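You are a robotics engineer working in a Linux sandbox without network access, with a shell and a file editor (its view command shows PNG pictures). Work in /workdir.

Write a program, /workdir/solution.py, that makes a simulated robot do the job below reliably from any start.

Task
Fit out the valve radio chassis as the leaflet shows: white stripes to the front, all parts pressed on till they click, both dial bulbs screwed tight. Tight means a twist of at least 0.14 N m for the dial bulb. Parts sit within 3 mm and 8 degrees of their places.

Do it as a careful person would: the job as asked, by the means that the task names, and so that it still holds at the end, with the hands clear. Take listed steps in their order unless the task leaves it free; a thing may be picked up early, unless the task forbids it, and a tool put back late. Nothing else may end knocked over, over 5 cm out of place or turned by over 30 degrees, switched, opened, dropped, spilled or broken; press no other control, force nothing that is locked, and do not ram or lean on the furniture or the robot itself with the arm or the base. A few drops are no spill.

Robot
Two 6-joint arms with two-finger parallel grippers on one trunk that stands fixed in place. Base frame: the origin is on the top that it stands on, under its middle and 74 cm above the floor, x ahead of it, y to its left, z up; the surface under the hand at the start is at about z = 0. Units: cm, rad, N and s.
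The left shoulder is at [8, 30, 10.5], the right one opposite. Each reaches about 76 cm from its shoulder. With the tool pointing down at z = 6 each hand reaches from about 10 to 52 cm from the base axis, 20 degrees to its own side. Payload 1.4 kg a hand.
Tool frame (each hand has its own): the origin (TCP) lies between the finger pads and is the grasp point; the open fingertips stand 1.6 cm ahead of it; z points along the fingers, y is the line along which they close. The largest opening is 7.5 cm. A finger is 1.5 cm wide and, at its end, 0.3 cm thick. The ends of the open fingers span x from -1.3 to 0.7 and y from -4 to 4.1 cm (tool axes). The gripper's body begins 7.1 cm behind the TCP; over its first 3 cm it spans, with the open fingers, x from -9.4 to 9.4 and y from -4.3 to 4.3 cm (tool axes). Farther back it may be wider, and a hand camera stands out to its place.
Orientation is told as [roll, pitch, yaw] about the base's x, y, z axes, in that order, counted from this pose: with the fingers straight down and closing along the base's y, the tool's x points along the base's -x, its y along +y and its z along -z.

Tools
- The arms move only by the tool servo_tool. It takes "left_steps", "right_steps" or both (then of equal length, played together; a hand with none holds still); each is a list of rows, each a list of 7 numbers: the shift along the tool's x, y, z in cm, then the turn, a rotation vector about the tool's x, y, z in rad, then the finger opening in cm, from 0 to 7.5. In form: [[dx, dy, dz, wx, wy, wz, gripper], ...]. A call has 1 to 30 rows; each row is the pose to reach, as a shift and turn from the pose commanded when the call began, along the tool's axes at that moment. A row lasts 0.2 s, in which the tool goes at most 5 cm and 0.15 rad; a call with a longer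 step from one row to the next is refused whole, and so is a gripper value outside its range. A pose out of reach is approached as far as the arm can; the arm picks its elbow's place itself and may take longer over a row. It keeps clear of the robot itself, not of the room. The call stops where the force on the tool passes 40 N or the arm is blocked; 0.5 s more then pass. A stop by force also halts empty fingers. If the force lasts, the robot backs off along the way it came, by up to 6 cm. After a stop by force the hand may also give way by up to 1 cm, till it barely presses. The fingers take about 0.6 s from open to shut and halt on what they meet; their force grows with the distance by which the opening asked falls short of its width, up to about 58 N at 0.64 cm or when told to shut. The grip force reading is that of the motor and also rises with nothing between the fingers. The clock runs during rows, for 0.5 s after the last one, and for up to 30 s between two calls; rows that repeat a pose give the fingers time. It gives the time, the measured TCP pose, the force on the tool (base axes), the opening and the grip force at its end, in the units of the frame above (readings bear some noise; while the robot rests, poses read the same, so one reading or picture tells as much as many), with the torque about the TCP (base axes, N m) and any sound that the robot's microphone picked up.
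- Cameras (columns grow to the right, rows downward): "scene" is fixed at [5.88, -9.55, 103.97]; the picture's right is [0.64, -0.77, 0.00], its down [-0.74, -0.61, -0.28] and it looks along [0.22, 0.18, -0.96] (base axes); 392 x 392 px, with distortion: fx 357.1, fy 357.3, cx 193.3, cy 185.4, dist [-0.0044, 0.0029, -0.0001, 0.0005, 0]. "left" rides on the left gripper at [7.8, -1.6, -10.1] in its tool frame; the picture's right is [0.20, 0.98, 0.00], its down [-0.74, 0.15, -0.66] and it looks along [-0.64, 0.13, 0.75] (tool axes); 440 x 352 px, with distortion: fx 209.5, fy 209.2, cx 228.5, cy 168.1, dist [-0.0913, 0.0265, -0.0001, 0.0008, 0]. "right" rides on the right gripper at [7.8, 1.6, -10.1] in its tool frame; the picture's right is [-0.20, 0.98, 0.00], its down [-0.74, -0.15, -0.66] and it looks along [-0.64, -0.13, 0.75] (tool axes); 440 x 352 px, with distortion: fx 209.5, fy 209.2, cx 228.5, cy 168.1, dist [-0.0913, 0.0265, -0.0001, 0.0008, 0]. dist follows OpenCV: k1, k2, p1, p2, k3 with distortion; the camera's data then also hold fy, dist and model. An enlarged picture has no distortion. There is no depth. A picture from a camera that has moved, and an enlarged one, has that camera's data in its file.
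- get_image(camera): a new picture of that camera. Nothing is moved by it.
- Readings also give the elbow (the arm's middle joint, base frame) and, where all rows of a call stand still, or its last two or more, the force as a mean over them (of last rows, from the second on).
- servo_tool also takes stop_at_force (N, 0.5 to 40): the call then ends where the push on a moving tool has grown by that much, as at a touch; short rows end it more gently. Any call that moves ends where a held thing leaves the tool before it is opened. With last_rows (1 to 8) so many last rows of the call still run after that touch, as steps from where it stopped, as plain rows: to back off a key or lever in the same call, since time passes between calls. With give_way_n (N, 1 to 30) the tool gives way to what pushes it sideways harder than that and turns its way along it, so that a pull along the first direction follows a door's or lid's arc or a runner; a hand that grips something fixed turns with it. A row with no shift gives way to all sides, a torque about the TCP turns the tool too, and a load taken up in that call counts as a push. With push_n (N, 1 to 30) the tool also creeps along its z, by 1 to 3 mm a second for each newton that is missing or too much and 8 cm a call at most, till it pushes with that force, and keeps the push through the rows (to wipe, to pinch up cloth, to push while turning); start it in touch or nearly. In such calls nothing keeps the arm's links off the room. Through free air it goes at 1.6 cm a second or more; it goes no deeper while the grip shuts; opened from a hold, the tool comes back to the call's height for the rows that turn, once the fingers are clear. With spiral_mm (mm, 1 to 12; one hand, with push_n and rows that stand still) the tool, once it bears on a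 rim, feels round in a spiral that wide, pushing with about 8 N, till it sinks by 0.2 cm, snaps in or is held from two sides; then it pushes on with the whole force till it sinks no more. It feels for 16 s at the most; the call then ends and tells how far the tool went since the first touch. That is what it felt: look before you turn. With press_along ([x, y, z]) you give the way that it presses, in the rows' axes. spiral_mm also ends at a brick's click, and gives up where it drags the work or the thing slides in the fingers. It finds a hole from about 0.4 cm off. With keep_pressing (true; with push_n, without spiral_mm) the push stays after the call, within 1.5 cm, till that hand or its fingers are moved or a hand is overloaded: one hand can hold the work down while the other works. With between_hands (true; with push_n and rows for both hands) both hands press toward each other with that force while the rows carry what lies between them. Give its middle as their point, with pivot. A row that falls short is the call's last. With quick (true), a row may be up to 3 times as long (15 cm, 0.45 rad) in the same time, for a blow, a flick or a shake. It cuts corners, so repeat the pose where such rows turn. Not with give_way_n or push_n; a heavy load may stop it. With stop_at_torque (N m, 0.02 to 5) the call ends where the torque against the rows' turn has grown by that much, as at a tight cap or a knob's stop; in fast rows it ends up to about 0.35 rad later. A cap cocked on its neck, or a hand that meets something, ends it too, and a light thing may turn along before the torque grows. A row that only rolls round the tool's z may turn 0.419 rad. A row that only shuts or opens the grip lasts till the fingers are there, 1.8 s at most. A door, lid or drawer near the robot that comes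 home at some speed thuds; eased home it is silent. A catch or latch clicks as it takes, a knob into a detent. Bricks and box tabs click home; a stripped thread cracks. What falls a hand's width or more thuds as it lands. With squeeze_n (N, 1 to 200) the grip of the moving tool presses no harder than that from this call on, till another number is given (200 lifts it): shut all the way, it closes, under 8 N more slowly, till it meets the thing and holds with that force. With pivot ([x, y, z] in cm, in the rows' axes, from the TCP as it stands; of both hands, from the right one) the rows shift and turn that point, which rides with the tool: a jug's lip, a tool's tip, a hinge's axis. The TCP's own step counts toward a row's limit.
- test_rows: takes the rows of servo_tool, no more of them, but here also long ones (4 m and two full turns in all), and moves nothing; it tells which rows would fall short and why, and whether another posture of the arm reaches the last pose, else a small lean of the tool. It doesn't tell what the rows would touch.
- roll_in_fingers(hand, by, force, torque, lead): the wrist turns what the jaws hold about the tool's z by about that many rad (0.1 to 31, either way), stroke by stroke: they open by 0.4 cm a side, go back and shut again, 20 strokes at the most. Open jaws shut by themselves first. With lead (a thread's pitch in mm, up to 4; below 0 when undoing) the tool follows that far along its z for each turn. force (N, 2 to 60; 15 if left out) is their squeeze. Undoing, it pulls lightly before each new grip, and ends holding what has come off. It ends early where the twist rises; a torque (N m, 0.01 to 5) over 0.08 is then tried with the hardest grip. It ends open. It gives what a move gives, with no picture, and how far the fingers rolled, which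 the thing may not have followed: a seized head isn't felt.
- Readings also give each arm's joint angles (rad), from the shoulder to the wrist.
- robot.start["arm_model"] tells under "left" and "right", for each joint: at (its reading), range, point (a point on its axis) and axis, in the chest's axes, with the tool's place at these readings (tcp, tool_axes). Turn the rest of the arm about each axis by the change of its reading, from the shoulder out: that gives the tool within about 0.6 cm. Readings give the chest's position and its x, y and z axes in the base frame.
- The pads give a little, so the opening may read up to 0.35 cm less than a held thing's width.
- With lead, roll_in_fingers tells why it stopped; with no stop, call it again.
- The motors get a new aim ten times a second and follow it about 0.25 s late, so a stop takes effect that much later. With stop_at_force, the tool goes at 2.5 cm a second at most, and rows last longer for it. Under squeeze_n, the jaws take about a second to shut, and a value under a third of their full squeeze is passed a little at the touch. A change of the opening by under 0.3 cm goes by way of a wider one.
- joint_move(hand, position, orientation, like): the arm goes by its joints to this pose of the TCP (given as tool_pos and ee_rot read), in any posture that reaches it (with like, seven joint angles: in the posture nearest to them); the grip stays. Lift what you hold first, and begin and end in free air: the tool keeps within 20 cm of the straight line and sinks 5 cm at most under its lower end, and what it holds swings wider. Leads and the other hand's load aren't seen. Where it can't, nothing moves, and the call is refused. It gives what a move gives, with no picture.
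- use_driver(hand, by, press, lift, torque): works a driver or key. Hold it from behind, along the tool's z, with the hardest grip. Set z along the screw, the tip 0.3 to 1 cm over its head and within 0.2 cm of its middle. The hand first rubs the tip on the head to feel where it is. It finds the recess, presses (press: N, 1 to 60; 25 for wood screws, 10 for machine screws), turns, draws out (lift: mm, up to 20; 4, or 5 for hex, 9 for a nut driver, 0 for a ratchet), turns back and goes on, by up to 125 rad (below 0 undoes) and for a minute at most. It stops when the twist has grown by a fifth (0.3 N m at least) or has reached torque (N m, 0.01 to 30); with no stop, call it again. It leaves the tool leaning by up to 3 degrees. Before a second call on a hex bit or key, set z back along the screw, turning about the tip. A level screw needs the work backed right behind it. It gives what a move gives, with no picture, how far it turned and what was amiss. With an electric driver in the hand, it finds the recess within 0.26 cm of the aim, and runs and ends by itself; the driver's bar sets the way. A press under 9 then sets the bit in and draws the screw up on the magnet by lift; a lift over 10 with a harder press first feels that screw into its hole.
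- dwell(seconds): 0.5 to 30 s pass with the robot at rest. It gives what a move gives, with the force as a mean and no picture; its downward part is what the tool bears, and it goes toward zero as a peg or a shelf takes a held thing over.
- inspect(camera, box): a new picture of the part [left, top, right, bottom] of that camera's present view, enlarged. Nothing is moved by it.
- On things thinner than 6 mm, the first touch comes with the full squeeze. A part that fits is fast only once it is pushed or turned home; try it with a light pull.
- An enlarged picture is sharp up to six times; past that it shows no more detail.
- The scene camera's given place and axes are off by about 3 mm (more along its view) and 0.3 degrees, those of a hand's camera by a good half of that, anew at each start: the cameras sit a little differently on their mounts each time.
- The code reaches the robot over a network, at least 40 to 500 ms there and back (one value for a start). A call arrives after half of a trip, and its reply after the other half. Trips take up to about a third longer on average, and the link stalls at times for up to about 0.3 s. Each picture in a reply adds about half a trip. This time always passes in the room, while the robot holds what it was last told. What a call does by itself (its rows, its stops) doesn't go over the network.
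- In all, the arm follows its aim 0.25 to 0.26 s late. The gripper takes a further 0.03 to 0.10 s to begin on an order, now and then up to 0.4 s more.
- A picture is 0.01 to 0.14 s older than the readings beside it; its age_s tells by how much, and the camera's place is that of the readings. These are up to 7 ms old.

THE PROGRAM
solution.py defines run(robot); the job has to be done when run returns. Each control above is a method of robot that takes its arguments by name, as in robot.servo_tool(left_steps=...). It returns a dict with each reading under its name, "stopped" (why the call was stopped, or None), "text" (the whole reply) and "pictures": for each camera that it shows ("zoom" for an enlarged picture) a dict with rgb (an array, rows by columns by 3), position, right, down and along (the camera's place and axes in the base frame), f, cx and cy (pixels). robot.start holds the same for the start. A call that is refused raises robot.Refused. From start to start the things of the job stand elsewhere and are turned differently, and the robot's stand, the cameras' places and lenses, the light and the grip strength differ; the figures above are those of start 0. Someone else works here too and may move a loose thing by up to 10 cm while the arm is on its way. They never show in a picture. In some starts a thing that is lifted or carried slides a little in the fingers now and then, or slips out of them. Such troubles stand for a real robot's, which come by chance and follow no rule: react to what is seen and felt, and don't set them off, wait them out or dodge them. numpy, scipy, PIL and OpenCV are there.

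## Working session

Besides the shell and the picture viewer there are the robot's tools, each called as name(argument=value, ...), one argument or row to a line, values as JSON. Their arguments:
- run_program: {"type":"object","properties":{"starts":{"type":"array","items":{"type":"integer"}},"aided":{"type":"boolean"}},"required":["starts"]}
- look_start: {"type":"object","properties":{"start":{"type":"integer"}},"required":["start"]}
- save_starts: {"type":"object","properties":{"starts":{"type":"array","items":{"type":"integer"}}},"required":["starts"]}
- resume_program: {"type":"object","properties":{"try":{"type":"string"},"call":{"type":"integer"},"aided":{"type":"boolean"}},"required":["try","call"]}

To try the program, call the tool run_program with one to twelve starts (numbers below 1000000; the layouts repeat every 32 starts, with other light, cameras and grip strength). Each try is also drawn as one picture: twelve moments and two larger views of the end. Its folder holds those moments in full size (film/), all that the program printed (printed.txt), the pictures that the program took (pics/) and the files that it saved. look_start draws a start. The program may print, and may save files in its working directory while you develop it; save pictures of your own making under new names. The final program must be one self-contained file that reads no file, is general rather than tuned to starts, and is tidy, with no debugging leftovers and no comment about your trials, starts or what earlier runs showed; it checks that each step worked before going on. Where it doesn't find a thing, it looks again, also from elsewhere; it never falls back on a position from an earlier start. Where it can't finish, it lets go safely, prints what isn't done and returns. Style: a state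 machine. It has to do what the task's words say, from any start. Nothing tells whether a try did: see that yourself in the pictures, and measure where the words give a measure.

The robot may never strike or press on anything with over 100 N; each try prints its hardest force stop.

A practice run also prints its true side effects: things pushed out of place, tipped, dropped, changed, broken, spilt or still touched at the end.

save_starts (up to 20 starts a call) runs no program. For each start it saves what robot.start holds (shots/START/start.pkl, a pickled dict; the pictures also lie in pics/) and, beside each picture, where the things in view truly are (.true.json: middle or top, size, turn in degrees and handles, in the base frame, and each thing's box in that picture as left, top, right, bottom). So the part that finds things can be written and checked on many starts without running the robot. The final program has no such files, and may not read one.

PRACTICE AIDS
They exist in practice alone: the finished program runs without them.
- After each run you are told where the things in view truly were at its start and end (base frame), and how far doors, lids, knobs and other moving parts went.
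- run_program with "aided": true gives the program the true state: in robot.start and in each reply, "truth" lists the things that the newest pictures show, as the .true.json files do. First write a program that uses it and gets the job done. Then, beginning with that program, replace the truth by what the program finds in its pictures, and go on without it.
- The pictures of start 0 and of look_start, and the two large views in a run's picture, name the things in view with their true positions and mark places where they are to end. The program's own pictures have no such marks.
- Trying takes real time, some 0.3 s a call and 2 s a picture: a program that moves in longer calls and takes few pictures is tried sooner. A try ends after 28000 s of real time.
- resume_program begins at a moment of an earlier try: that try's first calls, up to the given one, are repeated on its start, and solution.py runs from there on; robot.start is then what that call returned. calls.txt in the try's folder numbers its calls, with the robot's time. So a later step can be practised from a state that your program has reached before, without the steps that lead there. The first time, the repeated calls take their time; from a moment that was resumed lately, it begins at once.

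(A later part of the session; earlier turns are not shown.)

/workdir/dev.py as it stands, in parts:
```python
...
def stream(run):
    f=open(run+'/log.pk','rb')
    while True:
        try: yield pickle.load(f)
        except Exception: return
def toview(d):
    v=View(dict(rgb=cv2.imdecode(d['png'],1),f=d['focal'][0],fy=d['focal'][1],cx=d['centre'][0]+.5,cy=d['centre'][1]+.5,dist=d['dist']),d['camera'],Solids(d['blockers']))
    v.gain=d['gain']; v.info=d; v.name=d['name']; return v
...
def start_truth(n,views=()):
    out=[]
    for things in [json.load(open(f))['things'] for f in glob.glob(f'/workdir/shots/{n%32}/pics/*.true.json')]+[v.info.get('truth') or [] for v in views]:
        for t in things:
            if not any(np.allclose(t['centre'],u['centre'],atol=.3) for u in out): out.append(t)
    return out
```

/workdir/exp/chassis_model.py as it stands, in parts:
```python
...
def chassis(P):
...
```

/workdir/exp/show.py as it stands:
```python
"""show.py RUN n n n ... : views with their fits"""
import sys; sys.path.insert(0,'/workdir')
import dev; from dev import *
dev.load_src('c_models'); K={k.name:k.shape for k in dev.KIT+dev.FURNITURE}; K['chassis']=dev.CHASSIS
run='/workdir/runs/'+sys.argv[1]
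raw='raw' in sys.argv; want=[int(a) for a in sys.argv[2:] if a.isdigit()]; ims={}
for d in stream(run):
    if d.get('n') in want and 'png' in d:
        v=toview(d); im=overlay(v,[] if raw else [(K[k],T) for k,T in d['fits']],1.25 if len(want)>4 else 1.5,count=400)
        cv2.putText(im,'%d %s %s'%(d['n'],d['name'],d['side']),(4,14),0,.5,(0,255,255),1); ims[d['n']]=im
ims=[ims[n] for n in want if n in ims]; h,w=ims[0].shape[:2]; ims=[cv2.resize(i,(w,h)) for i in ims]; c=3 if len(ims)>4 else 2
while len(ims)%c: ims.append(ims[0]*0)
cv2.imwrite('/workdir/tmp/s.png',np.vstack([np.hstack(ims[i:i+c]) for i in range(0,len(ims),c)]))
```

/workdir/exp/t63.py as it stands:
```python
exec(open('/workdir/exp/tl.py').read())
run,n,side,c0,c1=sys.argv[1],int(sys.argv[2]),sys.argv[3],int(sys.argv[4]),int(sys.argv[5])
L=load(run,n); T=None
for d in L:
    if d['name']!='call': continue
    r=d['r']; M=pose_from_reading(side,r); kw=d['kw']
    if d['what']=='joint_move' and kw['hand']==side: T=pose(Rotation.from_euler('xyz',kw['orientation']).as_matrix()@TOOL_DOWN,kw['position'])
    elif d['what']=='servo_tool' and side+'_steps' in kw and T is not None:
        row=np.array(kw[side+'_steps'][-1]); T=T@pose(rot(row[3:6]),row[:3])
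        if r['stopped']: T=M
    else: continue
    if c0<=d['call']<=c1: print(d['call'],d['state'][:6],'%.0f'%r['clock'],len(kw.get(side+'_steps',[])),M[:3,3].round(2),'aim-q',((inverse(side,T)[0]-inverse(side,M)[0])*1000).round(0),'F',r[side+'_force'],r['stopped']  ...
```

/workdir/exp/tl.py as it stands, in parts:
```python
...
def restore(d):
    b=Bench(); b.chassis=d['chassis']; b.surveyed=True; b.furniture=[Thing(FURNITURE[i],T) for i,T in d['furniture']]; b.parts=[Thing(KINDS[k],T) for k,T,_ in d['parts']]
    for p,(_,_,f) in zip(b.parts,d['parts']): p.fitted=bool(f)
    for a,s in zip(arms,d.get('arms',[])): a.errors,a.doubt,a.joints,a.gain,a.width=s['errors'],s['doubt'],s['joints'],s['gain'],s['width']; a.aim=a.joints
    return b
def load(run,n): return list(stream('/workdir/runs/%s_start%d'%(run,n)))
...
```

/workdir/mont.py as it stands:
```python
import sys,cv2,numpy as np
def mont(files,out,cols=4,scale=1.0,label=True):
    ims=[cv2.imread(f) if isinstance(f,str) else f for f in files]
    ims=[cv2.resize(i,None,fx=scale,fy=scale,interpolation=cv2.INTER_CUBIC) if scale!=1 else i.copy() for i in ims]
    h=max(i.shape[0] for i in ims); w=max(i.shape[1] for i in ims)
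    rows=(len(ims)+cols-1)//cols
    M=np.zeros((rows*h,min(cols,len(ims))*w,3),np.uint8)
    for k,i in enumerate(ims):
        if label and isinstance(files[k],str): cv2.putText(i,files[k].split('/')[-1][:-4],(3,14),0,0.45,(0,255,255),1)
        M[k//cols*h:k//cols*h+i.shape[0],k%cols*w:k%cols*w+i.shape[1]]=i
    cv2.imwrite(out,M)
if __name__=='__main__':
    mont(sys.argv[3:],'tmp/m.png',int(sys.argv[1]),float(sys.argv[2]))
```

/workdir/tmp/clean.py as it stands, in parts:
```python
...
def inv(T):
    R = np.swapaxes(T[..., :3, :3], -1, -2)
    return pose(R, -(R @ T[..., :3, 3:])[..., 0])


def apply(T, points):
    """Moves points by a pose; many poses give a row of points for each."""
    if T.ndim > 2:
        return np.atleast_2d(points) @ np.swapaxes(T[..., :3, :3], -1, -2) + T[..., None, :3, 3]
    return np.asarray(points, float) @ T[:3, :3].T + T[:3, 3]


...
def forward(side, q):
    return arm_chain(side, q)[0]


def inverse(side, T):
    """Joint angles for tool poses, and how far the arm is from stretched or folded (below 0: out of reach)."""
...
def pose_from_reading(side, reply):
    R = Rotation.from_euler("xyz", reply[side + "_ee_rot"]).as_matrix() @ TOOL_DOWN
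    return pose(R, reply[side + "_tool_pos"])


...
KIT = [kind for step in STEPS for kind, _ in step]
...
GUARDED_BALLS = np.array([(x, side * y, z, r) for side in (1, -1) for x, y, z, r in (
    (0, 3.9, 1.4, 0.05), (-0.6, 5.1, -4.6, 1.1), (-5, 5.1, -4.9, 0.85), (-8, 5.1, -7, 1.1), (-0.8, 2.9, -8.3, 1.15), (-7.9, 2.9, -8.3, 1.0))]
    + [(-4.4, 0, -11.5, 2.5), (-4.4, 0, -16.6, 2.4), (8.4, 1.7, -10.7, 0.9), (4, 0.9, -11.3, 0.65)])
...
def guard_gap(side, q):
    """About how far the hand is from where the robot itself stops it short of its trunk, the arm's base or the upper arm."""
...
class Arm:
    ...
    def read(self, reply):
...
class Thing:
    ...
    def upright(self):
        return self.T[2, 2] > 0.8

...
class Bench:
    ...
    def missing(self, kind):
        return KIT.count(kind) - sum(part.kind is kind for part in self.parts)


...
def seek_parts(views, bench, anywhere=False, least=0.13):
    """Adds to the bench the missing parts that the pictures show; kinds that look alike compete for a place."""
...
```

```bash
cd /workdir; ./lg 021 4 371 392 | cut -c1-150; cat > exp/t60.py <<'E'
exec(open('/workdir/exp/tl.py').read())
L=load('021',4)
for d in L:
    if d['name']=='call' and d['call'] in(137,139,143):
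        T=pose_from_reading('right',d['r']); q=inverse('right',T)[0]; print(q,guard_gap('right',q))
        h=apply(T,GUARDED_BALLS[:,:3]); print((np.linalg.norm(h[:,:2],axis=1)-GUARDED_BALLS[:,3]).round(1),h[:,2].round(1))
E
python exp/t60.py; ls tmp | head -80; ls exp
```

```text
CARRY t371 c135 v42
 allowed True 0.9 [1.92 -0.44 2.56 0.63 0.03 0.09]
 goal False None [-1.35 -8.66 1.55] [-71. 90.] q [1.92 -0.49 2.46 0.77 0.03 0.1 ]
SET_DOWN t380 c137 v42
 load [-0.06 -0.03 0.04 0.01 -0.11 0.15]
 ## Mishap("the yellow coil can't be brought over its place")
RECOVER t387 c143 v43
CARRY t391 c145 v43
 goal False None [48.88 -25.87 1.67] [103.51 91.96] q [-0.02 0.62 1.33 1.17 -0.39 -1.45]
[ 1.918 -0.488  2.457  0.773  0.03   0.103] 1.191106218744976
[12.6 13.6 10.8  9.3 13.5  8.2 10.2 11.1  7.5  5.3 12.2  5.8  9.2 11.2 22.4 18.7] [ 4.8 10.5 12.5 15.6 14.  16.8  4.7 10.4 12.4 15.5 13.9 16.7 18.3 23.  12.6 14.9]
[ 1.924 -0.436  2.528  0.651  0.017  0.103] 1.3232004207308923
[12.4 13.4 10.8  9.3 13.2  8.   9.7 10.5  6.9  4.7 11.6  5.3  8.8 10.7 21.9 18.3] [ 2.4  8.2 10.2 13.3 11.6 14.4  2.2  7.9  9.9 13.  11.5 14.2 15.9 20.6 10.2 12.5]
[ 1.924 -0.436  2.528  0.651  0.017  0.102] 1.3087492246650076
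[12.5 13.5 10.8  9.3 13.2  8.   9.7 10.5  6.9  4.7 11.6  5.3  8.8 10.7 21.9 18.3] [ 2.4  8.2 10.2 13.3 11.6 14.4  2.2  7.9  9.9 13.  11.5 14.2 15.9 20.6 10.2 12.5]
a.txt
b.txt
ba0.pkl
ba1.pkl
bench0.pk
bench1.pk
bench10.pk
bench12.pk
bench13.pk
bench14.pk
bench15.pk
bench16.pk
bench17.pk
bench18.pk
bench2.pk
bench3.pk
bench4.pk
bench5.pk
bench6.pk
bench7.pk
bench8.pk
bench9.pk
big12.pk
big14.pk
cal0.pk
cal1.pk
clean.py
det0.png
det1.png
det10.png
det12.png
det13.png
det14.png
det15.png
det16.png
det17.png
det18.png
det2.png
det3.png
det4.png
det5.png
det6.png
det7.png
det8.png
det9.png
fake
furn0.pk
furn1.pk
furn10.pk
furn12.pk
furn13.pk
furn14.pk
furn15.pk
furn16.pk
furn17.pk
furn18.pk
furn2.pk
furn3.pk
furn4.pk
furn5.pk
furn6.pk
furn7.pk
furn8.pk
furn9.pk
kl.png
kr.png
m.png
o1.txt
o2.txt
plan.png
probes.pk
s.png
s1.png
s2.png
sheet0.png
sheet1.png
sheet2.png
sheet3.png
sheet4.png
x.png
chassis_model.py
dbg.py
e1.py
e10.py
e11.py
e2.py
e3.py
e4.py
e5.py
e6.py
e7.py
e8.py
e9.py
fake.py
fk1.py
h5.py
part_models.py
plot.py
s1.py
show.py
sum.py
t1.py
t10.py
t11.py
t12.py
t13.py
t14.py
t15.py
t16.py
t17.py
t18.py
t2.py
t20.py
t21.py
t22.py
t23.py
t24.py
t25.py
t26.py
t27.py
t28.py
t29.py
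t3.py
t30.py
t31.py
t4.py
t40.py
t41.py
t42.py
t43.py
t44.py
t45.py
t46.py
t47.py
t5.py
t50.py
t51.py
t52.py
t53.py
t54.py
t55.py
t56.py
t57.py
t58.py
t59.py
t6.py
t60.py
t61.py
t62.py
t63.py
t7.py
t8.py
t9.py
tl.py
x.py
```

```bash
cd /workdir; grep -l probes exp/*.py; cat exp/t55.py | head -40; python - <<'E'
import pickle
P=pickle.load(open('/workdir/tmp/probes.pk','rb')); print(type(P),len(P)); print(P[0] if isinstance(P,list) else P.keys())
E
```

```text
exp/t51.py
exp/t52.py
exec(open('/workdir/exp/t52.py').read().split("rows=[];free=[]")[0])
out=[]
for side,w,path,k in P:
    if not 5<k<30: continue
    F,c=feats(side,path[k:k+1],7.5); F[:,-4:,1:]=99; f=F[0]-(3.5,4.6,3.7)
    if f.min()>1.3:
        b=arms[side].balls(path[k],7.5); T=forward(side,path[k]); s=np.array([1,1 if side=='left' else -1,1]); lo=(b[:,2]-b[:,3]).argmin()
        out.append((f.min(),side[0],path[k].round(2),(T[:3,3]*s).round(1),(T[:3,2]*s).round(1),names[lo],(b[lo,:3]*s).round(1),round(b[lo,2]-b[lo,3],1)))
out.sort(key=lambda o:-o[0]); print(len(out))
for o in out[:36]: print('%.1f'%o[0],*o[1:])
<class 'list'> 1199
('right', 7.5, array([[ 8.44104653e-01, -2.97212949e-01,  1.72179764e+00,
         9.02089318e-01,  6.85147335e-02, -1.52982395e-02],
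       [ 6.88209305e-01, -2.94425899e-01,  1.84359528e+00,
         9.04178636e-01,  1.37029467e-01, -3.05964791e-02],
       [ 5.32313958e-01, -2.91638848e-01,  1.96539292e+00,
         9.06267954e-01,  2.05544200e-01, -4.58947186e-02],
       [ 3.76418611e-01, -2.88851798e-01,  2.08719055e+00,
         9.08357271e-01,  2.74058934e-01, -6.11929582e-02],
       [ 2.20523263e-01, -2.86064747e-01,  2.20898819e+00,
         9.10446589e-01,  3.42573667e-01, -7.64911977e-02],
       [ 2.04633930e-01, -2.85780683e-01,  2.22140218e+00,
         9.10659539e-01,  3.49556900e-01, -7.80504414e-02],
       [ 1.88744596e-01, -2.85496618e-01,  2.23381617e+00,
         9.10872489e-01,  3.56540132e-01, -7.96096850e-02],
       [ 1.72855263e-01, -2.85212553e-01,  2.24623016e+00,
         9.11085438e-01,  3.63523365e-01, -8.11689286e-02],
       [ 1.56965929e-01, -2.84928488e-01,  2.25864415e+00,
         9.11298388e-01,  3.70506597e-01, -8.27281723e-02],
       [ 1.41076596e-01, -2.84644424e-01,  2.27105814e+00,
         9.11511338e-01,  3.77489830e-01, -8.42874159e-02],
       [ 1.25187262e-01, -2.84360359e-01,  2.28347213e+00,
         9.11724287e-01,  3.84473062e-01, -8.58466596e-02],
       [ 1.09297929e-01, -2.84076294e-01,  2.29588612e+00,
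         9.11937237e-01,  3.91456294e-01, -8.74059032e-02],
       [ 9.34085954e-02, -2.83792229e-01,  2.30830011e+00,
         9.12150187e-01,  3.98439527e-01, -8.89651469e-02],
       [ 7.75192619e-02, -2.83508165e-01,  2.32071410e+00,
         9.12363136e-01,  4.05422759e-01, -9.05243905e-02],
       [ 6.16299284e-02, -2.83224100e-01,  2.33312809e+00,
         9.12576086e-01,  4.12405992e-01, -9.20836342e-02],
       [ 4.57405950e-02, -2.82940035e-01,  2.34554208e+00,
         9.12789036e-01,  4.19389224e-01, -9.36428778e-02],
       [ 2.98512615e-02, -2.82655970e-01,  2.35795607e+00,
         9.13001986e-01,  4.26372457e-01, -9.52021215e-02],
       [ 1.39619280e-02, -2.82371906e-01,  2.37037006e+00,
         9.13214935e-01,  4.33355689e-01, -9.67613651e-02],
       [-1.92740547e-03, -2.82087841e-01,  2.38278405e+00,
         9.13427885e-01,  4.40338922e-01, -9.83206087e-02],
       [-1.78167390e-02, -2.81803776e-01,  2.39519804e+00,
         9.13640835e-01,  4.47322154e-01, -9.98798524e-02],
       [-3.37060724e-02, -2.81519711e-01,  2.40761203e+00,
         9.13853784e-01,  4.54305386e-01, -1.01439096e-01],
       [-4.95954059e-02, -2.81235646e-01,  2.42002602e+00,
         9.14066734e-01,  4.61288619e-01, -1.02998340e-01],
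       [-6.54847394e-02, -2.80951582e-01,  2.43244001e+00,
         9.14279684e-01,  4.68271851e-01, -1.04557583e-01],
       [-8.13740729e-02, -2.80667517e-01,  2.44485400e+00,
         9.14492634e-01,  4.75255084e-01, -1.06116827e-01],
       [-9.72634064e-02, -2.80383452e-01,  2.45726799e+00,
         9.14705583e-01,  4.82238316e-01, -1.07676071e-01],
       [-1.13152740e-01, -2.80099387e-01,  2.46968198e+00,
         9.14918533e-01,  4.89221549e-01, -1.09235314e-01],
       [-1.29042073e-01, -2.79815323e-01,  2.48209597e+00,
         9.15131483e-01,  4.96204781e-01, -1.10794558e-01],
       [-1.44931407e-01, -2.79531258e-01,  2.49450996e+00,
         9.15344432e-01,  5.03188014e-01, -1.12353802e-01],
       [-1.60820740e-01, -2.79247193e-01,  2.50692395e+00,
         9.15557382e-01,  5.10171246e-01, -1.13913045e-01],
       [-1.76710074e-01, -2.78963128e-01,  2.51933794e+00,
         9.15770332e-01,  5.17154478e-01, -1.15472289e-01]]), 21)
```

```bash
cd /workdir; cat > exp/t64.py <<'E'
exec(open('/workdir/exp/tl.py').read())
P=pickle.load(open('/workdir/tmp/probes.pk','rb'))
def hand(side,q):
    T=forward(side,q); return apply(T,GUARDED_BALLS[:,:3]*(1,-1 if side=='left' else 1,1)) if T.ndim==2 else apply(T,GUARDED_BALLS[:,:3]*(1,-1 if side=='left' else 1,1))
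free=[];hit=[]
for side,w,path,k in P:
    if k<6: continue
    h=hand(side,path[4:min(k,30)]); r=np.linalg.norm(h[...,:2],axis=-1)-GUARDED_BALLS[:,3]
    m=r<8
    free+=[(a,z,w) for a,z in zip(r[m],h[...,2][m])]
    if k<30:
        h=hand(side,path[k:k+1])[0]; r=np.linalg.norm(h[:,:2],axis=-1)-GUARDED_BALLS[:,3]; j=r.argmin(); g=guard_gap(side,path[k])
        if r[j]<8: hit.append((r[j],h[j,2],g,j,w))
free=np.array(free)
for z0 in range(0,40,2):
    m=(free[:,1]>=z0)&(free[:,1]<z0+2)
    if m.any(): print(z0,m.sum(),np.sort(free[m,0])[:5].round(1))
for h in sorted(hit,key=lambda h:-h[2])[:25]: print(np.round(h,1))
E
python exp/t64.py
```

```text
0 4 [5.6 6.1 7.7 7.8]
2 28 [5.9 6.  6.2 6.2 6.3]
4 80 [4.2 4.5 4.6 4.8 4.8]
6 278 [3.7 3.7 3.7 3.7 3.8]
8 349 [2.9 3.2 3.2 3.3 3.5]
10 547 [1.9 1.9 2.  2.1 2.1]
12 818 [1.2 1.3 1.4 1.4 1.5]
14 1107 [1.  1.  1.1 1.3 1.4]
16 1241 [1.2 1.2 1.3 1.4 1.4]
18 1628 [0.  0.7 1.1 1.3 1.3]
20 1646 [0.5 0.9 1.  1.1 1.3]
22 1793 [1.1 1.1 1.1 1.2 1.2]
24 1935 [0.6 0.7 0.7 0.8 0.9]
26 2005 [-0.3  0.3  0.8  0.9  1.1]
28 2052 [0.2 0.7 0.7 0.9 1. ]
30 2110 [0.1 0.2 0.3 0.4 0.7]
32 1955 [0.2 0.3 0.5 0.6 0.6]
34 1935 [0.2 0.5 0.5 0.7 0.7]
36 2093 [-0.1  0.   0.2  0.5  0.6]
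38 2271 [0.5 0.6 0.6 0.7 0.7]
[ 1.2 13.5  2.4  0.   3.5]
[ 1.2 12.8  1.8  0.   3.5]
[ 3.1 11.8  1.   3.   3.5]
[ 1.3 13.1  1.   3.   3.5]
[ 0.7 15.3  1.   3.   7.5]
[ 5.4 17.8  0.9 14.   3.5]
[ 4.  13.2  0.8  1.   3.5]
[ 1.  15.4  0.7  1.   7.5]
[ 4.3 14.4  0.7  3.   3.5]
[ 2.1 12.   0.6  1.   7.5]
[ 4.8 15.8  0.6 13.   7.5]
[ 1.7 11.9  0.5 14.   7.5]
[4.3 9.7 0.4 1.  7.5]
[ 4.6 11.7  0.4  3.   3.5]
[ 1.7 11.2  0.4  0.   3.5]
[ 1.3 17.   0.4  1.   3.5]
[ 1.9 11.1  0.3  0.   3.5]
[ 4.9 17.4  0.3 14.   7.5]
[ 1.6 12.8  0.3  2.   7.5]
[ 0.9 17.9  0.2 15.   7.5]
[ 1.3 18.   0.2  2.   7.5]
[ 4.6 18.4  0.2 13.   3.5]
[ 2.2 11.4  0.2  1.   7.5]
[ 2.9 13.2  0.1 15.   7.5]
[ 2.8 10.9  0.1  1.   3.5]
```

```bash
cd /workdir; ./lg 021 3 470 512 | grep -v "load \[\|best\|sight_thing" | cut -c1-200 | head -40; python exp/t63.py 021 3 right 195 240 | tail -22 | cut -c1-100;  python exp/t63.py 021 3 left 195 240 | tail -22| cut -c1-100
```

```text
INSPECT t473 c223 v51 orange block
 thing orange block True [-0.85 -11.83 0.9 ] [-14.73 92.3 ]
 plan orange block cost 9.94 stops 977 172
APPROACH t475 c226 v53
 allowed True 0.7 [2.29 0.25 2.04 1.08 0.21 -0.56]
 thing orange block True [-0.96 -11.83 1.04] [-23.75 91.97]
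 pick right 284 of 736 z [0.37 -0.02 -0.93]
GRIP t483 c229 v54
 down [0.05 -0.02 0.04 0.13 0.18 0.01] [-0.6 -0.3 1.6]
 grip (0.0,) 3.09
 lifted F [1.1 0. -1.1]
CARRY t492 c236 v54
 allowed True 0.7 [2.29 0.24 2.04 1.08 0.2 -0.56]
 goal False None [-1.68 -11.01 0.72] [165.54 90. ] q [2.29 0.19 1.99 1.17 0.21 -0.57]
SET_DOWN t494 c238 v54
 ## Mishap("the orange block can't be brought over its place")
RECOVER t500 c244 v55
CARRY t503 c246 v55
 allowed True 0.6 [1.96 -0.22 2.51 0.91 0.33 -1.16]
 ! 505.0 ["right hand out of reach, approached as far as the arm can: row 5 (row 5: the arm would meet the robot's body; short by 2.1 cm and 0.035 rad)"]
 ## Mishap('the arm fell short')
RECOVER t505 c248 v55
 ! 507.2 ["right hand out of reach, approached as far as the arm can: row 2 (row 2: the arm would meet the robot's body; short by 0.4 cm and 0.0 rad)"]
 ## Mishap('the arm fell short')
RECOVER t507 c250 v55
 ! 509.1 ["right hand out of reach, approached as far as the arm can: row 1 (row 1: the arm would meet the robot's body; short by 0.3 cm and 0.0 rad)"]
 ## Mishap('the arm fell short')
RECOVER t509 c252 v55
 ! 511.3 ["right hand out of reach, approached as far as the arm can: row 2 (row 2: the arm would meet the robot's body; short by 0.8 cm and 0.017 rad)"]
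 ## Mishap('the arm fell short')
FINISH t511 c254 v55
PUT_BY t511 c254 v55
 grip (3.9899999999999998,) 3.99
 grip (7.5,) 7.48
213 put_by 457 5 [ -2.84 -10.08   7.92] aim-q [ 1. 11.  4. -6.  1. -0.] F [-0.4, 0.3, 0.4] 
214 put_by 458 5 [ -2.85 -10.13   7.12] aim-q [-0. 13.  6. -8.  1.  0.] F [0.6, -0.4, 0.6] 
215 put_by 460 5 [ -2.85 -10.18   6.19] aim-q [-1. 12.  2. -2.  1.  0.] F [1.0, 0.5, 1.2] 
216 put_by 462 5 [ -2.82 -10.26   5.36] aim-q [ -1.  10.   7. -10.   2.  -0.] F [-0.6, -0.1, 0.4] 
217 put_by 463 5 [ -2.84 -10.27   4.5 ] aim-q [-2.  7.  9. -8.  1. -2.] F [0.3, -0.1, 1.8] 
218 put_by 465 5 [ -2.77 -10.35   3.62] aim-q [-1. 12.  4. -6.  1. -2.] F [-0.2, 0.2, 0.3] 
219 put_by 467 5 [ -2.79 -10.37   3.44] aim-q [ -3.  23.  23. -34.  -0.  -2.] F [-1.1, 0.7, 9.5] 
220 put_by 468 3 [ -2.77 -10.39   3.49] aim-q [-1.  1.  2. -4. -2.  0.] F [-1.3, 2.0, 2.7] 
221 put_by 469 3 [ -2.76 -10.41   3.49] aim-q [-1.  1.  1. -4. -2. -0.] F [-0.7, 0.7, -0.2] 
222 put_by 472 7 [ -2.64 -10.51   7.42] aim-q [ -1.  -9. -13.  10.  -2.  -0.] F [0.4, 0.8, -1.5] 
223 put_by 473 3 [ -2.66 -10.46   7.55] aim-q [ -1.  -6. -10.   7.  -2.   0.] F [0.8, -0.5, -1.4] 
224 inspec 475 7 [  0.69 -15.81  15.79] aim-q [ -1.  -6.  17.   4.  -9. -18.] F [2.1, 2.5, 1.7] 
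228 approa 483 9 [ -3.58 -10.82   5.48] aim-q [ 3.  7. -3.  2.  6.  4.] F [0.0, 1.0, 1.1] 
230 grip 484 2 [ -3.59 -10.81   5.49] aim-q [  5.   4. -10.  11.   1.  -3.] F [0.1, -0.3, -0.1] 
231 grip 485 1 [ -3.62 -10.92   5.55] aim-q [  3.   4. -15.  10.   0.  -4.] F [2.4, -2.1, -1.9] 
232 grip 486 1 [ -3.74 -10.77   5.73] aim-q [  5.   6. -11.   8.   1.  -3.] F [1.7, -0.4, -0.1] 
233 grip 488 5 [ -3.78 -10.8    4.29] aim-q [  5.  15.   9. -11.   2.  -2.] F [-0.1, 0.6, 1.8] 
234 grip 488 2 [ -3.73 -10.78   3.2 ] aim-q [ 6. 18.  4. -5.  3. -0.] F [-0.6, -0.3, 1.6] 
235 grip 490 3 [ -3.68 -10.8    3.11] aim-q [ 4.  9.  5. -8. -2. -0.] F [0.7, -0.7, 1.9] 
236 grip 492 8 [ -3.67 -10.86   5.27] aim-q [  2. -10. -11.   8.  -2.  -1.] F [1.1, 0.0, -1.1] 
238 carry 494 5 [-4.2  -9.73  5.51] aim-q [ -4.  11. -16.  12.  -3.   8.] F [1.0, -2.2, -1.3] 
240 set_do 497 9 [-4.23 -9.62  3.32] aim-q [-6.  8.  8. -4. -1.  5.] F [-0.9, -0.3, 1.2] 
```

```bash
cd /workdir; grep "found" runs/021_start9/out.txt | cut -c1-90; python - <<'E'
import json,glob
for f in glob.glob('/workdir/shots/9/pics/*scene*.true.json'):
    d=json.load(open(f)); d=d if isinstance(d,list) else d.get('things',d)
    for t in d: print(t if not isinstance(t,dict) else (t.get('name'),t.get('middle') or t.get('top')))
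E
./lg 021 9 150 330 | grep -v "load \[" | cut -c1-120 | head -60
```

```text
    found leaflet [53.31 20.38  0.  ] [-0.03  0.  ]
    found leaflet [ 53.32 -49.28  -0.  ] [-0.57  0.  ]
    found board [ 35.29 -13.35  -0.  ] [-0.25  0.01]
    found rack [31.3  38.84 -0.  ] [0.23 0.01]
    found tray [ 28.05 -30.12  -0.  ] [-0.34  0.  ]
    found speaker basket [ 44.18 -30.29  -0.  ] [-8.53  0.  ]
    found red valve [24.67 35.3   1.97] [3.19 0.09]
    found red valve [24.76 42.36  2.  ] [-0.94  0.15]
    found gold valve [31.16 42.34  1.98] [-8.7   0.21]
    found screening can [18.28 35.24  2.02] [1.09 0.01]
    found black valve [37.61 42.25  1.99] [-3.05  0.11]
    found screening can [43.96 42.29  2.  ] [0.21 0.2 ]
    found screening can [18.28 42.41  2.08] [1.46 0.34]
    found dial bulb [22.47 -9.8   2.  ] [0.22 0.03]
    found capacitor [45.42 19.1   1.5 ] [-165.89   90.06]
    found yellow coil [48.16 -0.92  1.46] [1.52 0.08]
    found capacitor [ 2.31 14.43  1.52] [21.86 89.22]
    found purple coil [ 60.17 -15.47   1.51] [3.54 0.13]
    found green coil [48.46  9.99  1.49] [-0.52  0.09]
    found black knob [ 38.77 -17.27   2.  ] [-0.98  0.06]
    found brown knob [ 33.94 -10.77   2.01] [-0.03  0.25]
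    found orange block [10.95  5.01  0.68] [54.94 90.04]
    found cream block [ 39.73 -22.13   0.68] [-146.57   90.14]
('valve radio chassis', None)
('red valve', None)
('red valve', None)
('gold valve', None)
('clear glass valve', None)
('black valve', None)
('green coil', None)
('yellow coil', None)
('purple coil', None)
('screening can', None)
('screening can', None)
('screening can', None)
('blue capacitor', None)
('blue capacitor', None)
('dial bulb', None)
('dial bulb', None)
INSPECT t256 c76 v31 brown knob
 best 0.23 n300 s0.2 view 33
 best 0.24 n235 s0.2 view 33
 best 0.26 n271 s0.3 view 33
 best 0.24 n243 s0.3 view 33
 best 0.17 n292 s0.6 view 33
 sight_thing 0.23 n300 s0.2 view 33
 thing brown knob True [29.7 4.95 6.94] [-59.71 87.78]
 plan brown knob cost 4.42 stops 2600 423
APPROACH t263 c79 v33
 allowed True 0.6 [2.07 -0.25 2.43 0.89 0.02 -1.27]
 sight_thing 0.13 n300 s5.5 view 34
 thing brown knob False [29.7 4.95 6.94] [-59.71 87.78]
 pick right 996 of 1104 z [0.02 -0.03 -1. ]
INSPECT t271 c82 v34 brown knob
 best 0.18 n216 s0.8 view 36
 best 0.36 n209 s0.1 view 36
 best 0.29 n176 s0.8 view 36
 best 0.34 n229 s0.2 view 36
 best 0.26 n281 s0.4 view 36
 sight_thing 0.19 n282 s0.3 view 36
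 thing brown knob False [30.22 3.2 5.37] [-0.22 4.65]
 plan brown knob cost 2.22 direct 33 422
APPROACH t274 c85 v36
 sight_thing 0.08 n261 s6.0 view 37
 thing brown knob False [30.22 3.2 5.37] [-0.22 4.65]
 pick left 42 of 1104 z [-0.02 -0.08 -1. ]
INSPECT t289 c88 v37 brown knob
 best 0.13 n280 s0.1 view 39
 best 0.15 n280 s0.2 view 39
 best 0.24 n201 s0.7 view 39
 best 0.21 n217 s0.2 view 39
 best 0.18 n286 s0.2 view 41
 best 0.20 n284 s0.8 view 41
 best 0.23 n201 s0.2 view 41
 best 0.21 n204 s0.8 view 41
SEARCH t300 c94 v41
 missing []
```

```bash
cd /workdir; python - <<'E'
import json,glob
for f in glob.glob('/workdir/shots/9/pics/*.true.json'):
    d=json.load(open(f)); d=d if isinstance(d,list) else d.get('things',d)
    for t in d:
        if 'knob' in t['name'] or 'bulb' in t['name']: print(f[-22:],t)
E
grep -n "SEARCH\|SURVEY\|CALIB" runs/021_start9/out.txt | head; python exp/show.py 021_start9 20 21 22 23 24 25 raw
```

```text
cs/000_scene.true.json {'name': 'dial bulb', 'centre': [28.4, -10.0, 2.7], 'size': [1.5, 1.5, 3.2], 'yaw': -90.0, 'tilt': 0, 'foot_top_z': [1.1, 4.3], 'box': [252, 231, 258, 237]}
cs/000_scene.true.json {'name': 'dial bulb', 'centre': [28.4, -17.0, 2.7], 'size': [1.5, 1.5, 3.2], 'yaw': -90.0, 'tilt': 0, 'foot_top_z': [1.1, 4.3], 'box': [272, 248, 279, 254]}
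cs/000_right.true.json {'name': 'dial bulb', 'centre': [28.4, -10.0, 2.7], 'size': [1.5, 1.5, 3.2], 'yaw': -90.0, 'tilt': 0, 'foot_top_z': [1.1, 4.3]}
cs/000_right.true.json {'name': 'dial bulb', 'centre': [28.4, -17.0, 2.7], 'size': [1.5, 1.5, 3.2], 'yaw': -90.0, 'tilt': 0, 'foot_top_z': [1.1, 4.3]}
ics/000_left.true.json {'name': 'dial bulb', 'centre': [28.4, -10.0, 2.7], 'size': [1.5, 1.5, 3.2], 'yaw': -90.0, 'tilt': 0, 'foot_top_z': [1.1, 4.3]}
ics/000_left.true.json {'name': 'dial bulb', 'centre': [28.4, -17.0, 2.7], 'size': [1.5, 1.5, 3.2], 'yaw': -90.0, 'tilt': 0, 'foot_top_z': [1.1, 4.3]}
3:CALIBRATE  t11 call 5 view 0 cpu 6
10:SURVEY  t58 call 18 view 6 cpu 10
52:SEARCH  t134 call 47 view 19 cpu 39
116:SEARCH brown knob t300 call 94 view 41 cpu 79
270:SEARCH brown knob t502 call 170 view 79 cpu 133
357:SEARCH brown knob t589 call 203 view 97 cpu 152
```

View /workdir/tmp/s.png

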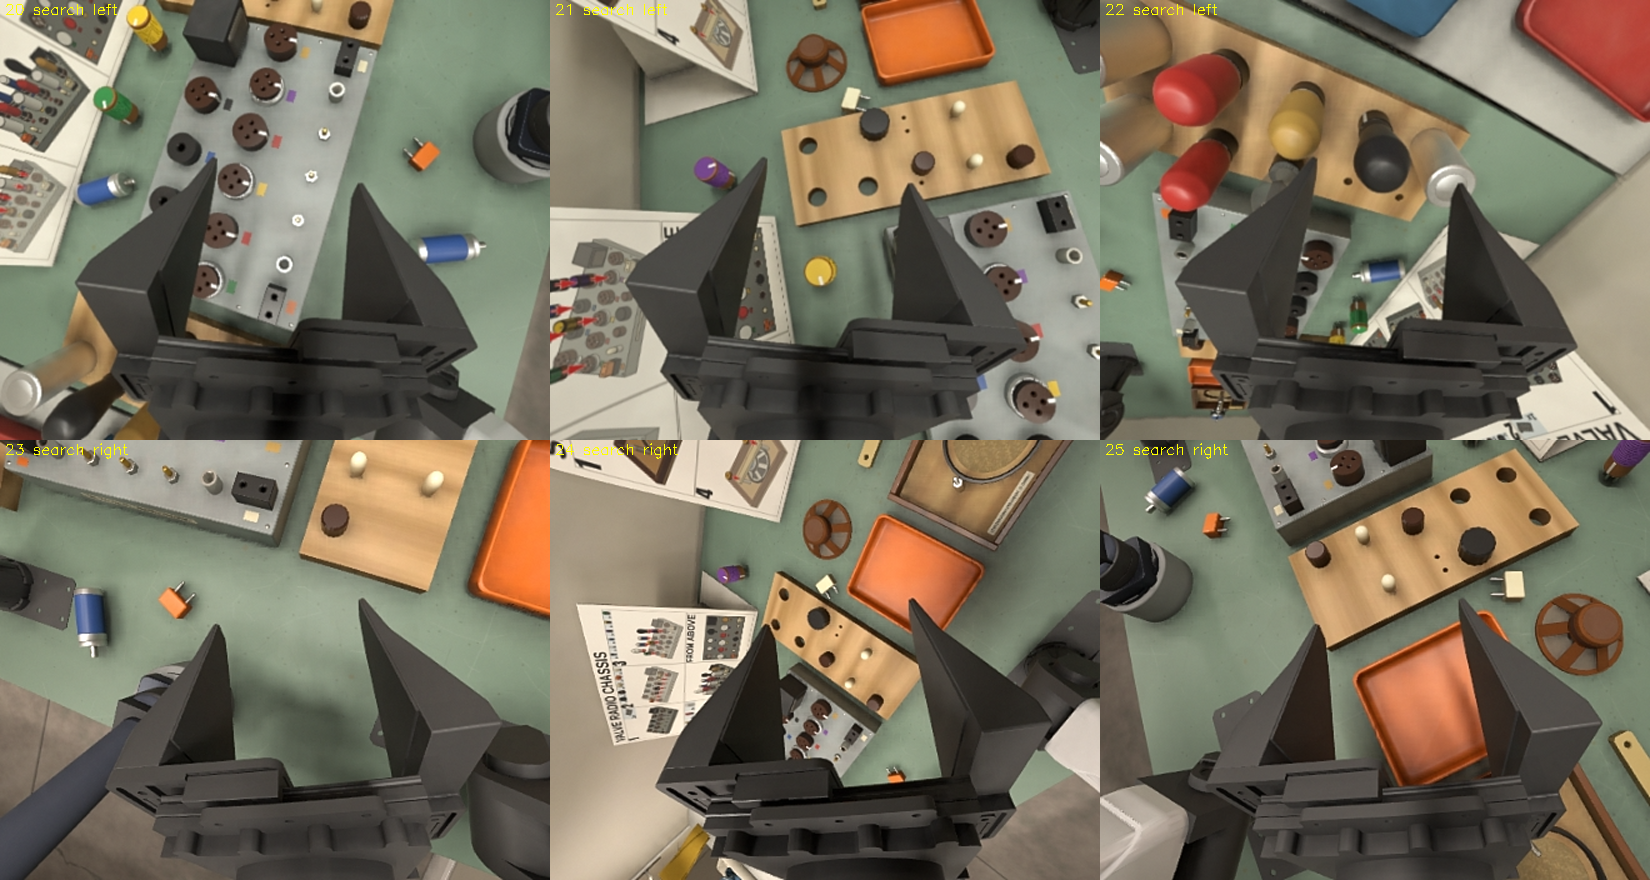

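```bash
cd /workdir; sed -n 60,200p dev.py | grep -n "def " ; grep -A12 "def toview\|def stream\|def load_src" dev.py | head -50; for r in runs/0{12,13,14,15,16,17,18,19,20,21}_start*; do [ -f $r/log.pk ] && grep -q "^SEARCH" $r/out.txt && echo -n "${r#runs/} "; done; echo; du -sh runs
```

```text
17:def load_views(run):
24:def ortho(v,T,x0,x1,y0,y1,z,s=20):
32:def stream(run):
37:def toview(d):
40:def load_src(names='c_models d_arm e_paths f_bench g_plan'):
43:def start_truth(n,views=()):
def stream(run):
    f=open(run+'/log.pk','rb')
    while True:
        try: yield pickle.load(f)
        except Exception: return
def toview(d):
    v=View(dict(rgb=cv2.imdecode(d['png'],1),f=d['focal'][0],fy=d['focal'][1],cx=d['centre'][0]+.5,cy=d['centre'][1]+.5,dist=d['dist']),d['camera'],Solids(d['blockers']))
    v.gain=d['gain']; v.info=d; v.name=d['name']; return v
def load_src(names='c_models d_arm e_paths f_bench g_plan'):
    for f in names.split():
        if os.path.exists(f'/workdir/src/{f}.py'): exec(compile(open(f'/workdir/src/{f}.py').read(),f,'exec'),globals())
def start_truth(n,views=()):
    out=[]
    for things in [json.load(open(f))['things'] for f in glob.glob(f'/workdir/shots/{n%32}/pics/*.true.json')]+[v.info.get('truth') or [] for v in views]:
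        for t in things:
            if not any(np.allclose(t['centre'],u['centre'],atol=.3) for u in out): out.append(t)
    return out
017_start0 017_start5 021_start0 021_start1 021_start10 021_start12 021_start2 021_start3 021_start4 021_start5 021_start6 021_start7 021_start8 021_start9 
1.2G	runs
```

```bash
cd /workdir; cat > exp/sv.py <<'E'
"""sv.py RUN_start ... : redo the survey's detection offline"""
exec(open('/workdir/exp/tl.py').read())
TN={'clear glass valve':'clear valve','blue capacitor':'capacitor','brown fluted knob':'brown knob'}
def tname(t):
    n=TN.get(t['name'],t['name'])
    return 'black knob' if 'knob' in n and 'black' in n else 'brown knob' if 'knob' in n else 'orange block' if 'fuse' in n else 'cream block' if 'voltage' in n else n
def prep(run):
    L=list(stream('/workdir/runs/'+run)); S=[d for d in L if d['name']=='snap'][0]; b=restore(S); b.parts=[]
    V=[toview(d) for d in L if 'png' in d and d['name'] in('calibrate','survey')]
    for v in V: v.gain=S['arms'][v.info['side']=='right']['gain']
    return L,b,V,start_truth(int(run.split('start')[-1]),V)
def judge(b,truth):
    s=[]
    for p in b.parts:
        same=[t for t in truth if tname(t)==p.kind.name]; m=apply(p.T,(0,0,(p.kind.top-p.kind.tail)/2))
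        d=min([np.linalg.norm((np.array(t['centre'])-m)[:2]) for t in same],default=99)
        flag='' if d<1.6 else '?' if len(same)<KIT.count(p.kind) else '!!'
        s.append('%s%s%s %.2f'%(flag,''.join(w[:3] for w in p.kind.name.split()),'' if p.upright() else '_',getattr(p,'score',0))+(' %s'%m[:2].round(0) if flag=='!!' else ''))
    return ' '.join(s)+'  MISSING %s'%[k.name for k in set(KIT) if b.missing(k)]
if __name__=='__main__':
    _c=confirm; SC={}
    def confirm(*a):
        f=_c(*a); SC[f.T.tobytes()]=f.score; return f
    import dev
    for run in sys.argv[1:]:
        L,b,V,truth=prep(run); t=time.time(); seek_parts(V,b)
        for p in b.parts: p.score=SC.get(p.T.tobytes(),0)
        print(run,'%.0fs'%(time.time()-t),judge(b,truth),flush=True)
E
(python exp/sv.py 017_start0 017_start5 021_start{0,1,2,3,4} > tmp/o1.txt 2>&1 & python exp/sv.py 021_start{5,6,7,8,9,10,12} > tmp/o2.txt 2>&1; wait); cat tmp/o1.txt tmp/o2.txt
```

```text
017_start0 30s redval 0.50 redval 0.38 golval 0.26 blaval 0.52 scrcan 0.49 scrcan 0.46 scrcan 0.43 cleval 0.43 diabul 0.32 diabul 0.20 cap_ 0.43 yelcoi 0.37 cap_ 0.35 purcoi 0.34 grecoi 0.34 brokno 0.66 ?blakno 0.46 brokno 0.38 ?creblo_ 0.54 ?orablo_ 0.47  MISSING []
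017_start5 21s diabul 0.36 diabul 0.17 yelcoi 0.44 cap_ 0.39 cap_ 0.35 purcoi 0.28 grecoi 0.26 ?blakno 0.49 ?brokno 0.42 ?creblo_ 0.59 ?orablo_ 0.43  MISSING ['screening can', 'gold valve', 'clear valve', 'brown knob', 'red valve', 'black valve']
021_start0 27s redval 0.46 redval 0.34 golval 0.27 blaval 0.52 scrcan 0.51 scrcan 0.49 cleval 0.39 scrcan 0.39 cap_ 0.47 yelcoi 0.40 cap_ 0.39 purcoi 0.34 grecoi 0.28 brokno 0.46 brokno 0.39 ?blakno 0.35 ?creblo_ 0.49 ?orablo_ 0.27  MISSING ['dial bulb']
021_start1 24s redval 0.44 redval 0.36 golval 0.30 scrcan 0.56 scrcan 0.50 blaval 0.42 scrcan 0.41 cleval 0.41 diabul 0.43 diabul 0.43 grecoi 0.41 cap_ 0.40 cap_ 0.39 yelcoi 0.38 purcoi 0.34 brokno 0.61 brokno 0.58 blakno 0.51 ?creblo_ 0.58 ?orablo_ 0.44  MISSING []
021_start2 27s redval 0.51 redval 0.48 golval 0.37 scrcan 0.59 scrcan 0.51 blaval 0.50 cleval 0.50 scrcan 0.45 diabul 0.42 diabul 0.38 cap_ 0.48 purcoi 0.45 cap_ 0.43 yelcoi 0.41 grecoi 0.34 ?brokno 0.62 blakno 0.55 ?orablo_ 0.47 ?creblo_ 0.37  MISSING ['brown knob']
021_start3 27s redval 0.43 redval 0.43 golval 0.31 blaval 0.45 scrcan 0.38 scrcan 0.35 !!scrcan 0.15 [35. 34.] diabul 0.31 diabul 0.29 cap_ 0.40 yelcoi 0.38 grecoi 0.36 cap_ 0.32 purcoi 0.30 ?brokno 0.64 ?blakno 0.53 ?brokno 0.45 ?orablo_ 0.49 ?creblo_ 0.24  MISSING ['clear valve']
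021_start4 26s redval 0.52 redval 0.45 golval 0.27 scrcan 0.56 scrcan 0.47 scrcan 0.45 blaval 0.39 diabul 0.33 diabul 0.27 yelcoi 0.47 cap_ 0.46 !!cap_ 0.35 [49. 36.] grecoi 0.35 purcoi 0.30 ?brokno 0.55 ?blakno 0.51 ?brokno 0.44 ?creblo_ 0.50 ?orablo_ 0.26  MISSING ['clear valve']
021_start5 27s diabul 0.29 diabul 0.29 yelcoi 0.49 cap_ 0.44 purcoi 0.32 cap_ 0.30 grecoi 0.23 ?blakno 0.59 ?brokno 0.39 ?orablo_ 0.50 ?creblo_ 0.47  MISSING ['screening can', 'gold valve', 'clear valve', 'brown knob', 'red valve', 'black valve']
021_start6 30s redval 0.51 redval 0.48 golval 0.35 scrcan 0.57 scrcan 0.56 scrcan 0.50 blaval 0.43 cleval 0.40 diabul 0.50 diabul 0.37 cap_ 0.50 yelcoi 0.44 cap_ 0.44 purcoi 0.33 grecoi 0.28 brokno 0.63 blakno 0.57 brokno 0.38 ?creblo_ 0.53 orablo_ 0.38  MISSING []
021_start7 33s redval 0.56 redval 0.41 golval 0.18 blaval 0.49 scrcan 0.46 scrcan 0.40 scrcan 0.39 cleval 0.32 diabul 0.31 diabul 0.24 cap_ 0.43 cap_ 0.39 purcoi 0.33 yelcoi 0.30 grecoi_ 0.16 brokno 0.58 ?blakno 0.53 brokno 0.37 ?creblo_ 0.35 ?orablo_ 0.35  MISSING []
021_start8 25s redval 0.54 redval 0.52 golval 0.26 scrcan 0.53 blaval 0.52 scrcan 0.47 scrcan 0.45 diabul 0.42 diabul 0.36 yelcoi 0.43 cap_ 0.41 cap_ 0.39 grecoi 0.31 purcoi 0.30 ?brokno 0.59 ?brokno 0.58 ?blakno 0.49 ?orablo_ 0.44 ?creblo_ 0.34  MISSING ['clear valve']
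021_start9 24s redval 0.52 redval 0.46 golval 0.33 scrcan 0.52 blaval 0.49 scrcan 0.48 scrcan 0.40 !!diabul 0.25 [ 22. -10.] cap_ 0.47 yelcoi 0.46 cap_ 0.45 purcoi 0.36 grecoi 0.33 ?blakno 0.52 ?brokno 0.20 ?orablo_ 0.54 ?creblo_ 0.37  MISSING ['clear valve', 'brown knob', 'dial bulb']
021_start10 26s redval 0.52 redval 0.37 golval 0.33 scrcan 0.54 scrcan 0.51 scrcan 0.39 blaval 0.31 diabul 0.36 diabul 0.32 cap_ 0.46 yelcoi 0.42 cap_ 0.37 purcoi 0.29 grecoi 0.23 ?brokno 0.64 brokno 0.55 ?blakno 0.54 ?orablo_ 0.53 ?creblo_ 0.37  MISSING ['clear valve']
021_start12 22s redval 0.41 redval 0.31 golval 0.22 scrcan 0.45 scrcan 0.44 blaval 0.43 scrcan 0.16 diabul 0.35 diabul 0.28 cap_ 0.44 yelcoi 0.43 purcoi 0.34 cap_ 0.32 grecoi 0.31 ?brokno 0.66 ?brokno 0.43 ?blakno 0.35 ?creblo_ 0.55 ?orablo_ 0.46  MISSING ['clear valve']
```

```bash
cd /workdir; cat > exp/t65.py <<'E'
__name__='x'; exec(open('/workdir/exp/sv.py').read())
ims=[]
for run in sys.argv[1:]:
    L,b,V,truth=prep(run); rack=b.furniture[3]; 
    val=[t['centre'] for t in truth if 'valve' in t['name'] and 'radio' not in t['name'] or 'can' in t['name']]
    print(run,'rack',rack.T[:2,3],[ (t['name'][:5],apply(inv(rack.T),t['centre']).round(1).tolist()) for t in truth if 'valve' in t['name'] and 'radio' not in t['name'] or 'can' in t['name']])
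    board=b.furniture[2]; print('  board',[apply(inv(board.T),t['centre']).round(1).tolist() for t in truth if 'bulb' in t['name']], 'chassis',b.chassis[:2,3],[t['centre'] for t in truth if 'radio' in t['name']])
E
python exp/t65.py 021_start{0,1,2,3,4,5,6,7,8,9,10,12}
```

```text
021_start0 rack [29.306 36.669] [('red v', [-6.3, -3.0, 5.8]), ('gold ', [0.1, 3.9, 5.8]), ('clear', [0.1, -3.1, 6.2]), ('black', [6.5, 4.0, 6.0]), ('scree', [13.0, 3.9, 5.6]), ('scree', [-12.6, -3.1, 5.6]), ('red v', [-6.3, 4.0, 5.8]), ('scree', [-12.7, 3.9, 5.6])]
  board [[-6.3, 4.3, 2.7], [-6.3, -2.7, 2.7]] chassis [29.699 11.414] [[30.0, 12.0, 4.4]]
021_start1 rack [34.868 48.126] [('red v', [-6.5, 2.9, 5.8]), ('red v', [-6.5, -4.1, 5.8]), ('gold ', [-0.1, 2.9, 5.8]), ('clear', [-0.1, -4.1, 6.2]), ('black', [6.3, 2.9, 6.0]), ('scree', [12.7, 2.9, 5.6]), ('scree', [-12.9, 2.9, 5.6]), ('scree', [-12.9, -4.1, 5.6])]
  board [[-6.2, 3.1, 2.7], [-6.2, -3.9, 2.7]] chassis [30.241 22.444] [[30.4, 21.9, 4.4]]
021_start2 rack [34.867 68.324] [('red v', [-6.3, 3.3, 5.8]), ('red v', [-6.3, -3.7, 5.8]), ('gold ', [0.1, 3.3, 5.8]), ('clear', [0.1, -3.7, 6.2]), ('black', [6.5, 3.3, 6.0]), ('scree', [12.9, 3.3, 5.6]), ('scree', [-12.7, 3.2, 5.6]), ('scree', [-12.7, -3.8, 5.6])]
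  board [[-6.1, 3.4, 2.7], [-6.0, -3.6, 2.7]] chassis [29.486 42.076] [[30.0, 42.0, 4.4]]
021_start3 rack [34.691 37.287] [('red v', [-6.3, 3.7, 5.8]), ('red v', [-6.3, -3.3, 5.8]), ('gold ', [0.1, 3.7, 5.8]), ('clear', [0.1, -3.3, 6.2]), ('black', [6.5, 3.7, 6.0]), ('scree', [12.9, 3.7, 5.6]), ('scree', [-12.7, 3.7, 5.6]), ('scree', [10.3, -4.1, 5.6])]
  board [[-6.0, 4.0, 2.7], [-5.9, -3.0, 2.7]] chassis [28.062 11.862] [[28.5, 12.2, 4.4]]
021_start4 rack [29.427 32.592] [('red v', [-6.0, 3.4, 5.8]), ('red v', [-6.0, -3.6, 5.8]), ('gold ', [0.4, 3.4, 5.8]), ('clear', [0.4, -3.6, 6.2]), ('black', [6.8, 3.4, 6.0]), ('scree', [13.2, 3.4, 5.6]), ('scree', [-12.4, 3.4, 5.6]), ('scree', [-12.4, -3.6, 5.6])]
  board [[-6.0, 3.6, 2.7], [-6.1, -3.4, 2.7]] chassis [24.416  6.955] [[25.0, 7.0, 4.4]]
021_start5 rack [27.89  36.298] [('red v', [-0.9, 4.4, 5.8]), ('red v', [-1.0, -2.6, 5.8]), ('gold ', [5.5, 4.4, 5.8]), ('clear', [5.4, -2.6, 6.2]), ('black', [11.9, 4.4, 6.0]), ('scree', [18.3, 4.3, 5.6]), ('scree', [-7.3, 4.5, 5.6]), ('scree', [-7.4, -2.5, 5.6])]
  board [[-6.3, 4.7, 2.7], [-6.3, -2.4, 2.7]] chassis [29.779 10.946] [[30.0, 12.0, 4.4]]
021_start6 rack [29.251 58.645] [('red v', [-6.6, 3.5, 5.8]), ('red v', [-6.6, -3.5, 5.8]), ('gold ', [-0.2, 3.5, 5.8]), ('clear', [-0.2, -3.5, 6.2]), ('black', [6.2, 3.5, 6.0]), ('scree', [12.6, 3.5, 5.6]), ('scree', [-13.0, 3.4, 5.6]), ('scree', [-13.0, -3.6, 5.6])]
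  board [[-6.6, 3.7, 2.7], [-6.7, -3.3, 2.7]] chassis [25.039 31.887] [[25.0, 32.0, 4.4]]
021_start7 rack [29.115 38.294] [('red v', [-5.9, -4.0, 5.8]), ('gold ', [0.5, 3.0, 5.8]), ('clear', [0.5, -4.0, 6.2]), ('black', [6.9, 2.9, 6.0]), ('scree', [13.3, 3.0, 5.6]), ('scree', [-12.3, -3.9, 5.6]), ('red v', [-5.9, 3.0, 5.8]), ('scree', [-12.3, 3.1, 5.6])]
  board [[-5.8, 3.2, 2.7], [-5.9, -3.8, 2.7]] chassis [29.351 12.381] [[30.0, 12.0, 4.4]]
021_start8 rack [32.151 42.894] [('red v', [-6.6, 3.3, 5.8]), ('red v', [-6.6, -3.7, 5.8]), ('gold ', [-0.2, 3.3, 5.8]), ('clear', [-0.2, -3.7, 6.2]), ('black', [6.2, 3.3, 6.0]), ('scree', [12.6, 3.2, 5.6]), ('scree', [-12.9, 3.3, 5.6]), ('scree', [-13.0, -3.7, 5.6])]
  board [[-6.8, 3.5, 2.7], [-6.8, -3.5, 2.7]] chassis [28.836 16.707] [[28.8, 16.6, 4.4]]
021_start9 rack [31.296 38.844] [('red v', [-6.3, 3.2, 5.8]), ('red v', [-6.4, -3.8, 5.8]), ('gold ', [0.1, 3.1, 5.8]), ('clear', [-0.0, -3.9, 6.2]), ('black', [6.5, 3.0, 6.0]), ('scree', [12.9, 3.0, 5.6]), ('scree', [-12.7, 3.2, 5.6]), ('scree', [-12.8, -3.8, 5.6])]
  board [[-6.9, 3.3, 2.7], [-6.9, -3.7, 2.7]] chassis [29.683 12.277] [[30.0, 12.0, 4.4]]
021_start10 rack [34.898 58.307] [('red v', [-6.2, 3.3, 5.8]), ('red v', [-6.2, -3.7, 5.8]), ('gold ', [0.2, 3.2, 5.8]), ('clear', [0.2, -3.8, 6.2]), ('black', [6.6, 3.2, 6.0]), ('scree', [13.0, 3.1, 5.6]), ('scree', [-12.6, 3.2, 5.6]), ('scree', [-12.6, -3.7, 5.6])]
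  board [[-6.4, 3.5, 2.7], [-6.5, -3.5, 2.7]] chassis [30.548 32.526] [[30.9, 32.4, 4.4]]
021_start12 rack [34.493 42.483] [('red v', [-6.1, 3.5, 5.8]), ('red v', [-6.1, -3.5, 5.8]), ('gold ', [0.3, 3.5, 5.8]), ('clear', [0.3, -3.5, 6.2]), ('black', [6.7, 3.5, 6.0]), ('scree', [13.1, 3.5, 5.6]), ('scree', [-13.3, 4.0, 5.6]), ('scree', [-12.5, -3.4, 5.6])]
  board [[-6.1, 3.8, 2.7], [-6.1, -3.2, 2.7]] chassis [29.464 16.812] [[30.0, 17.0, 4.4]]
```

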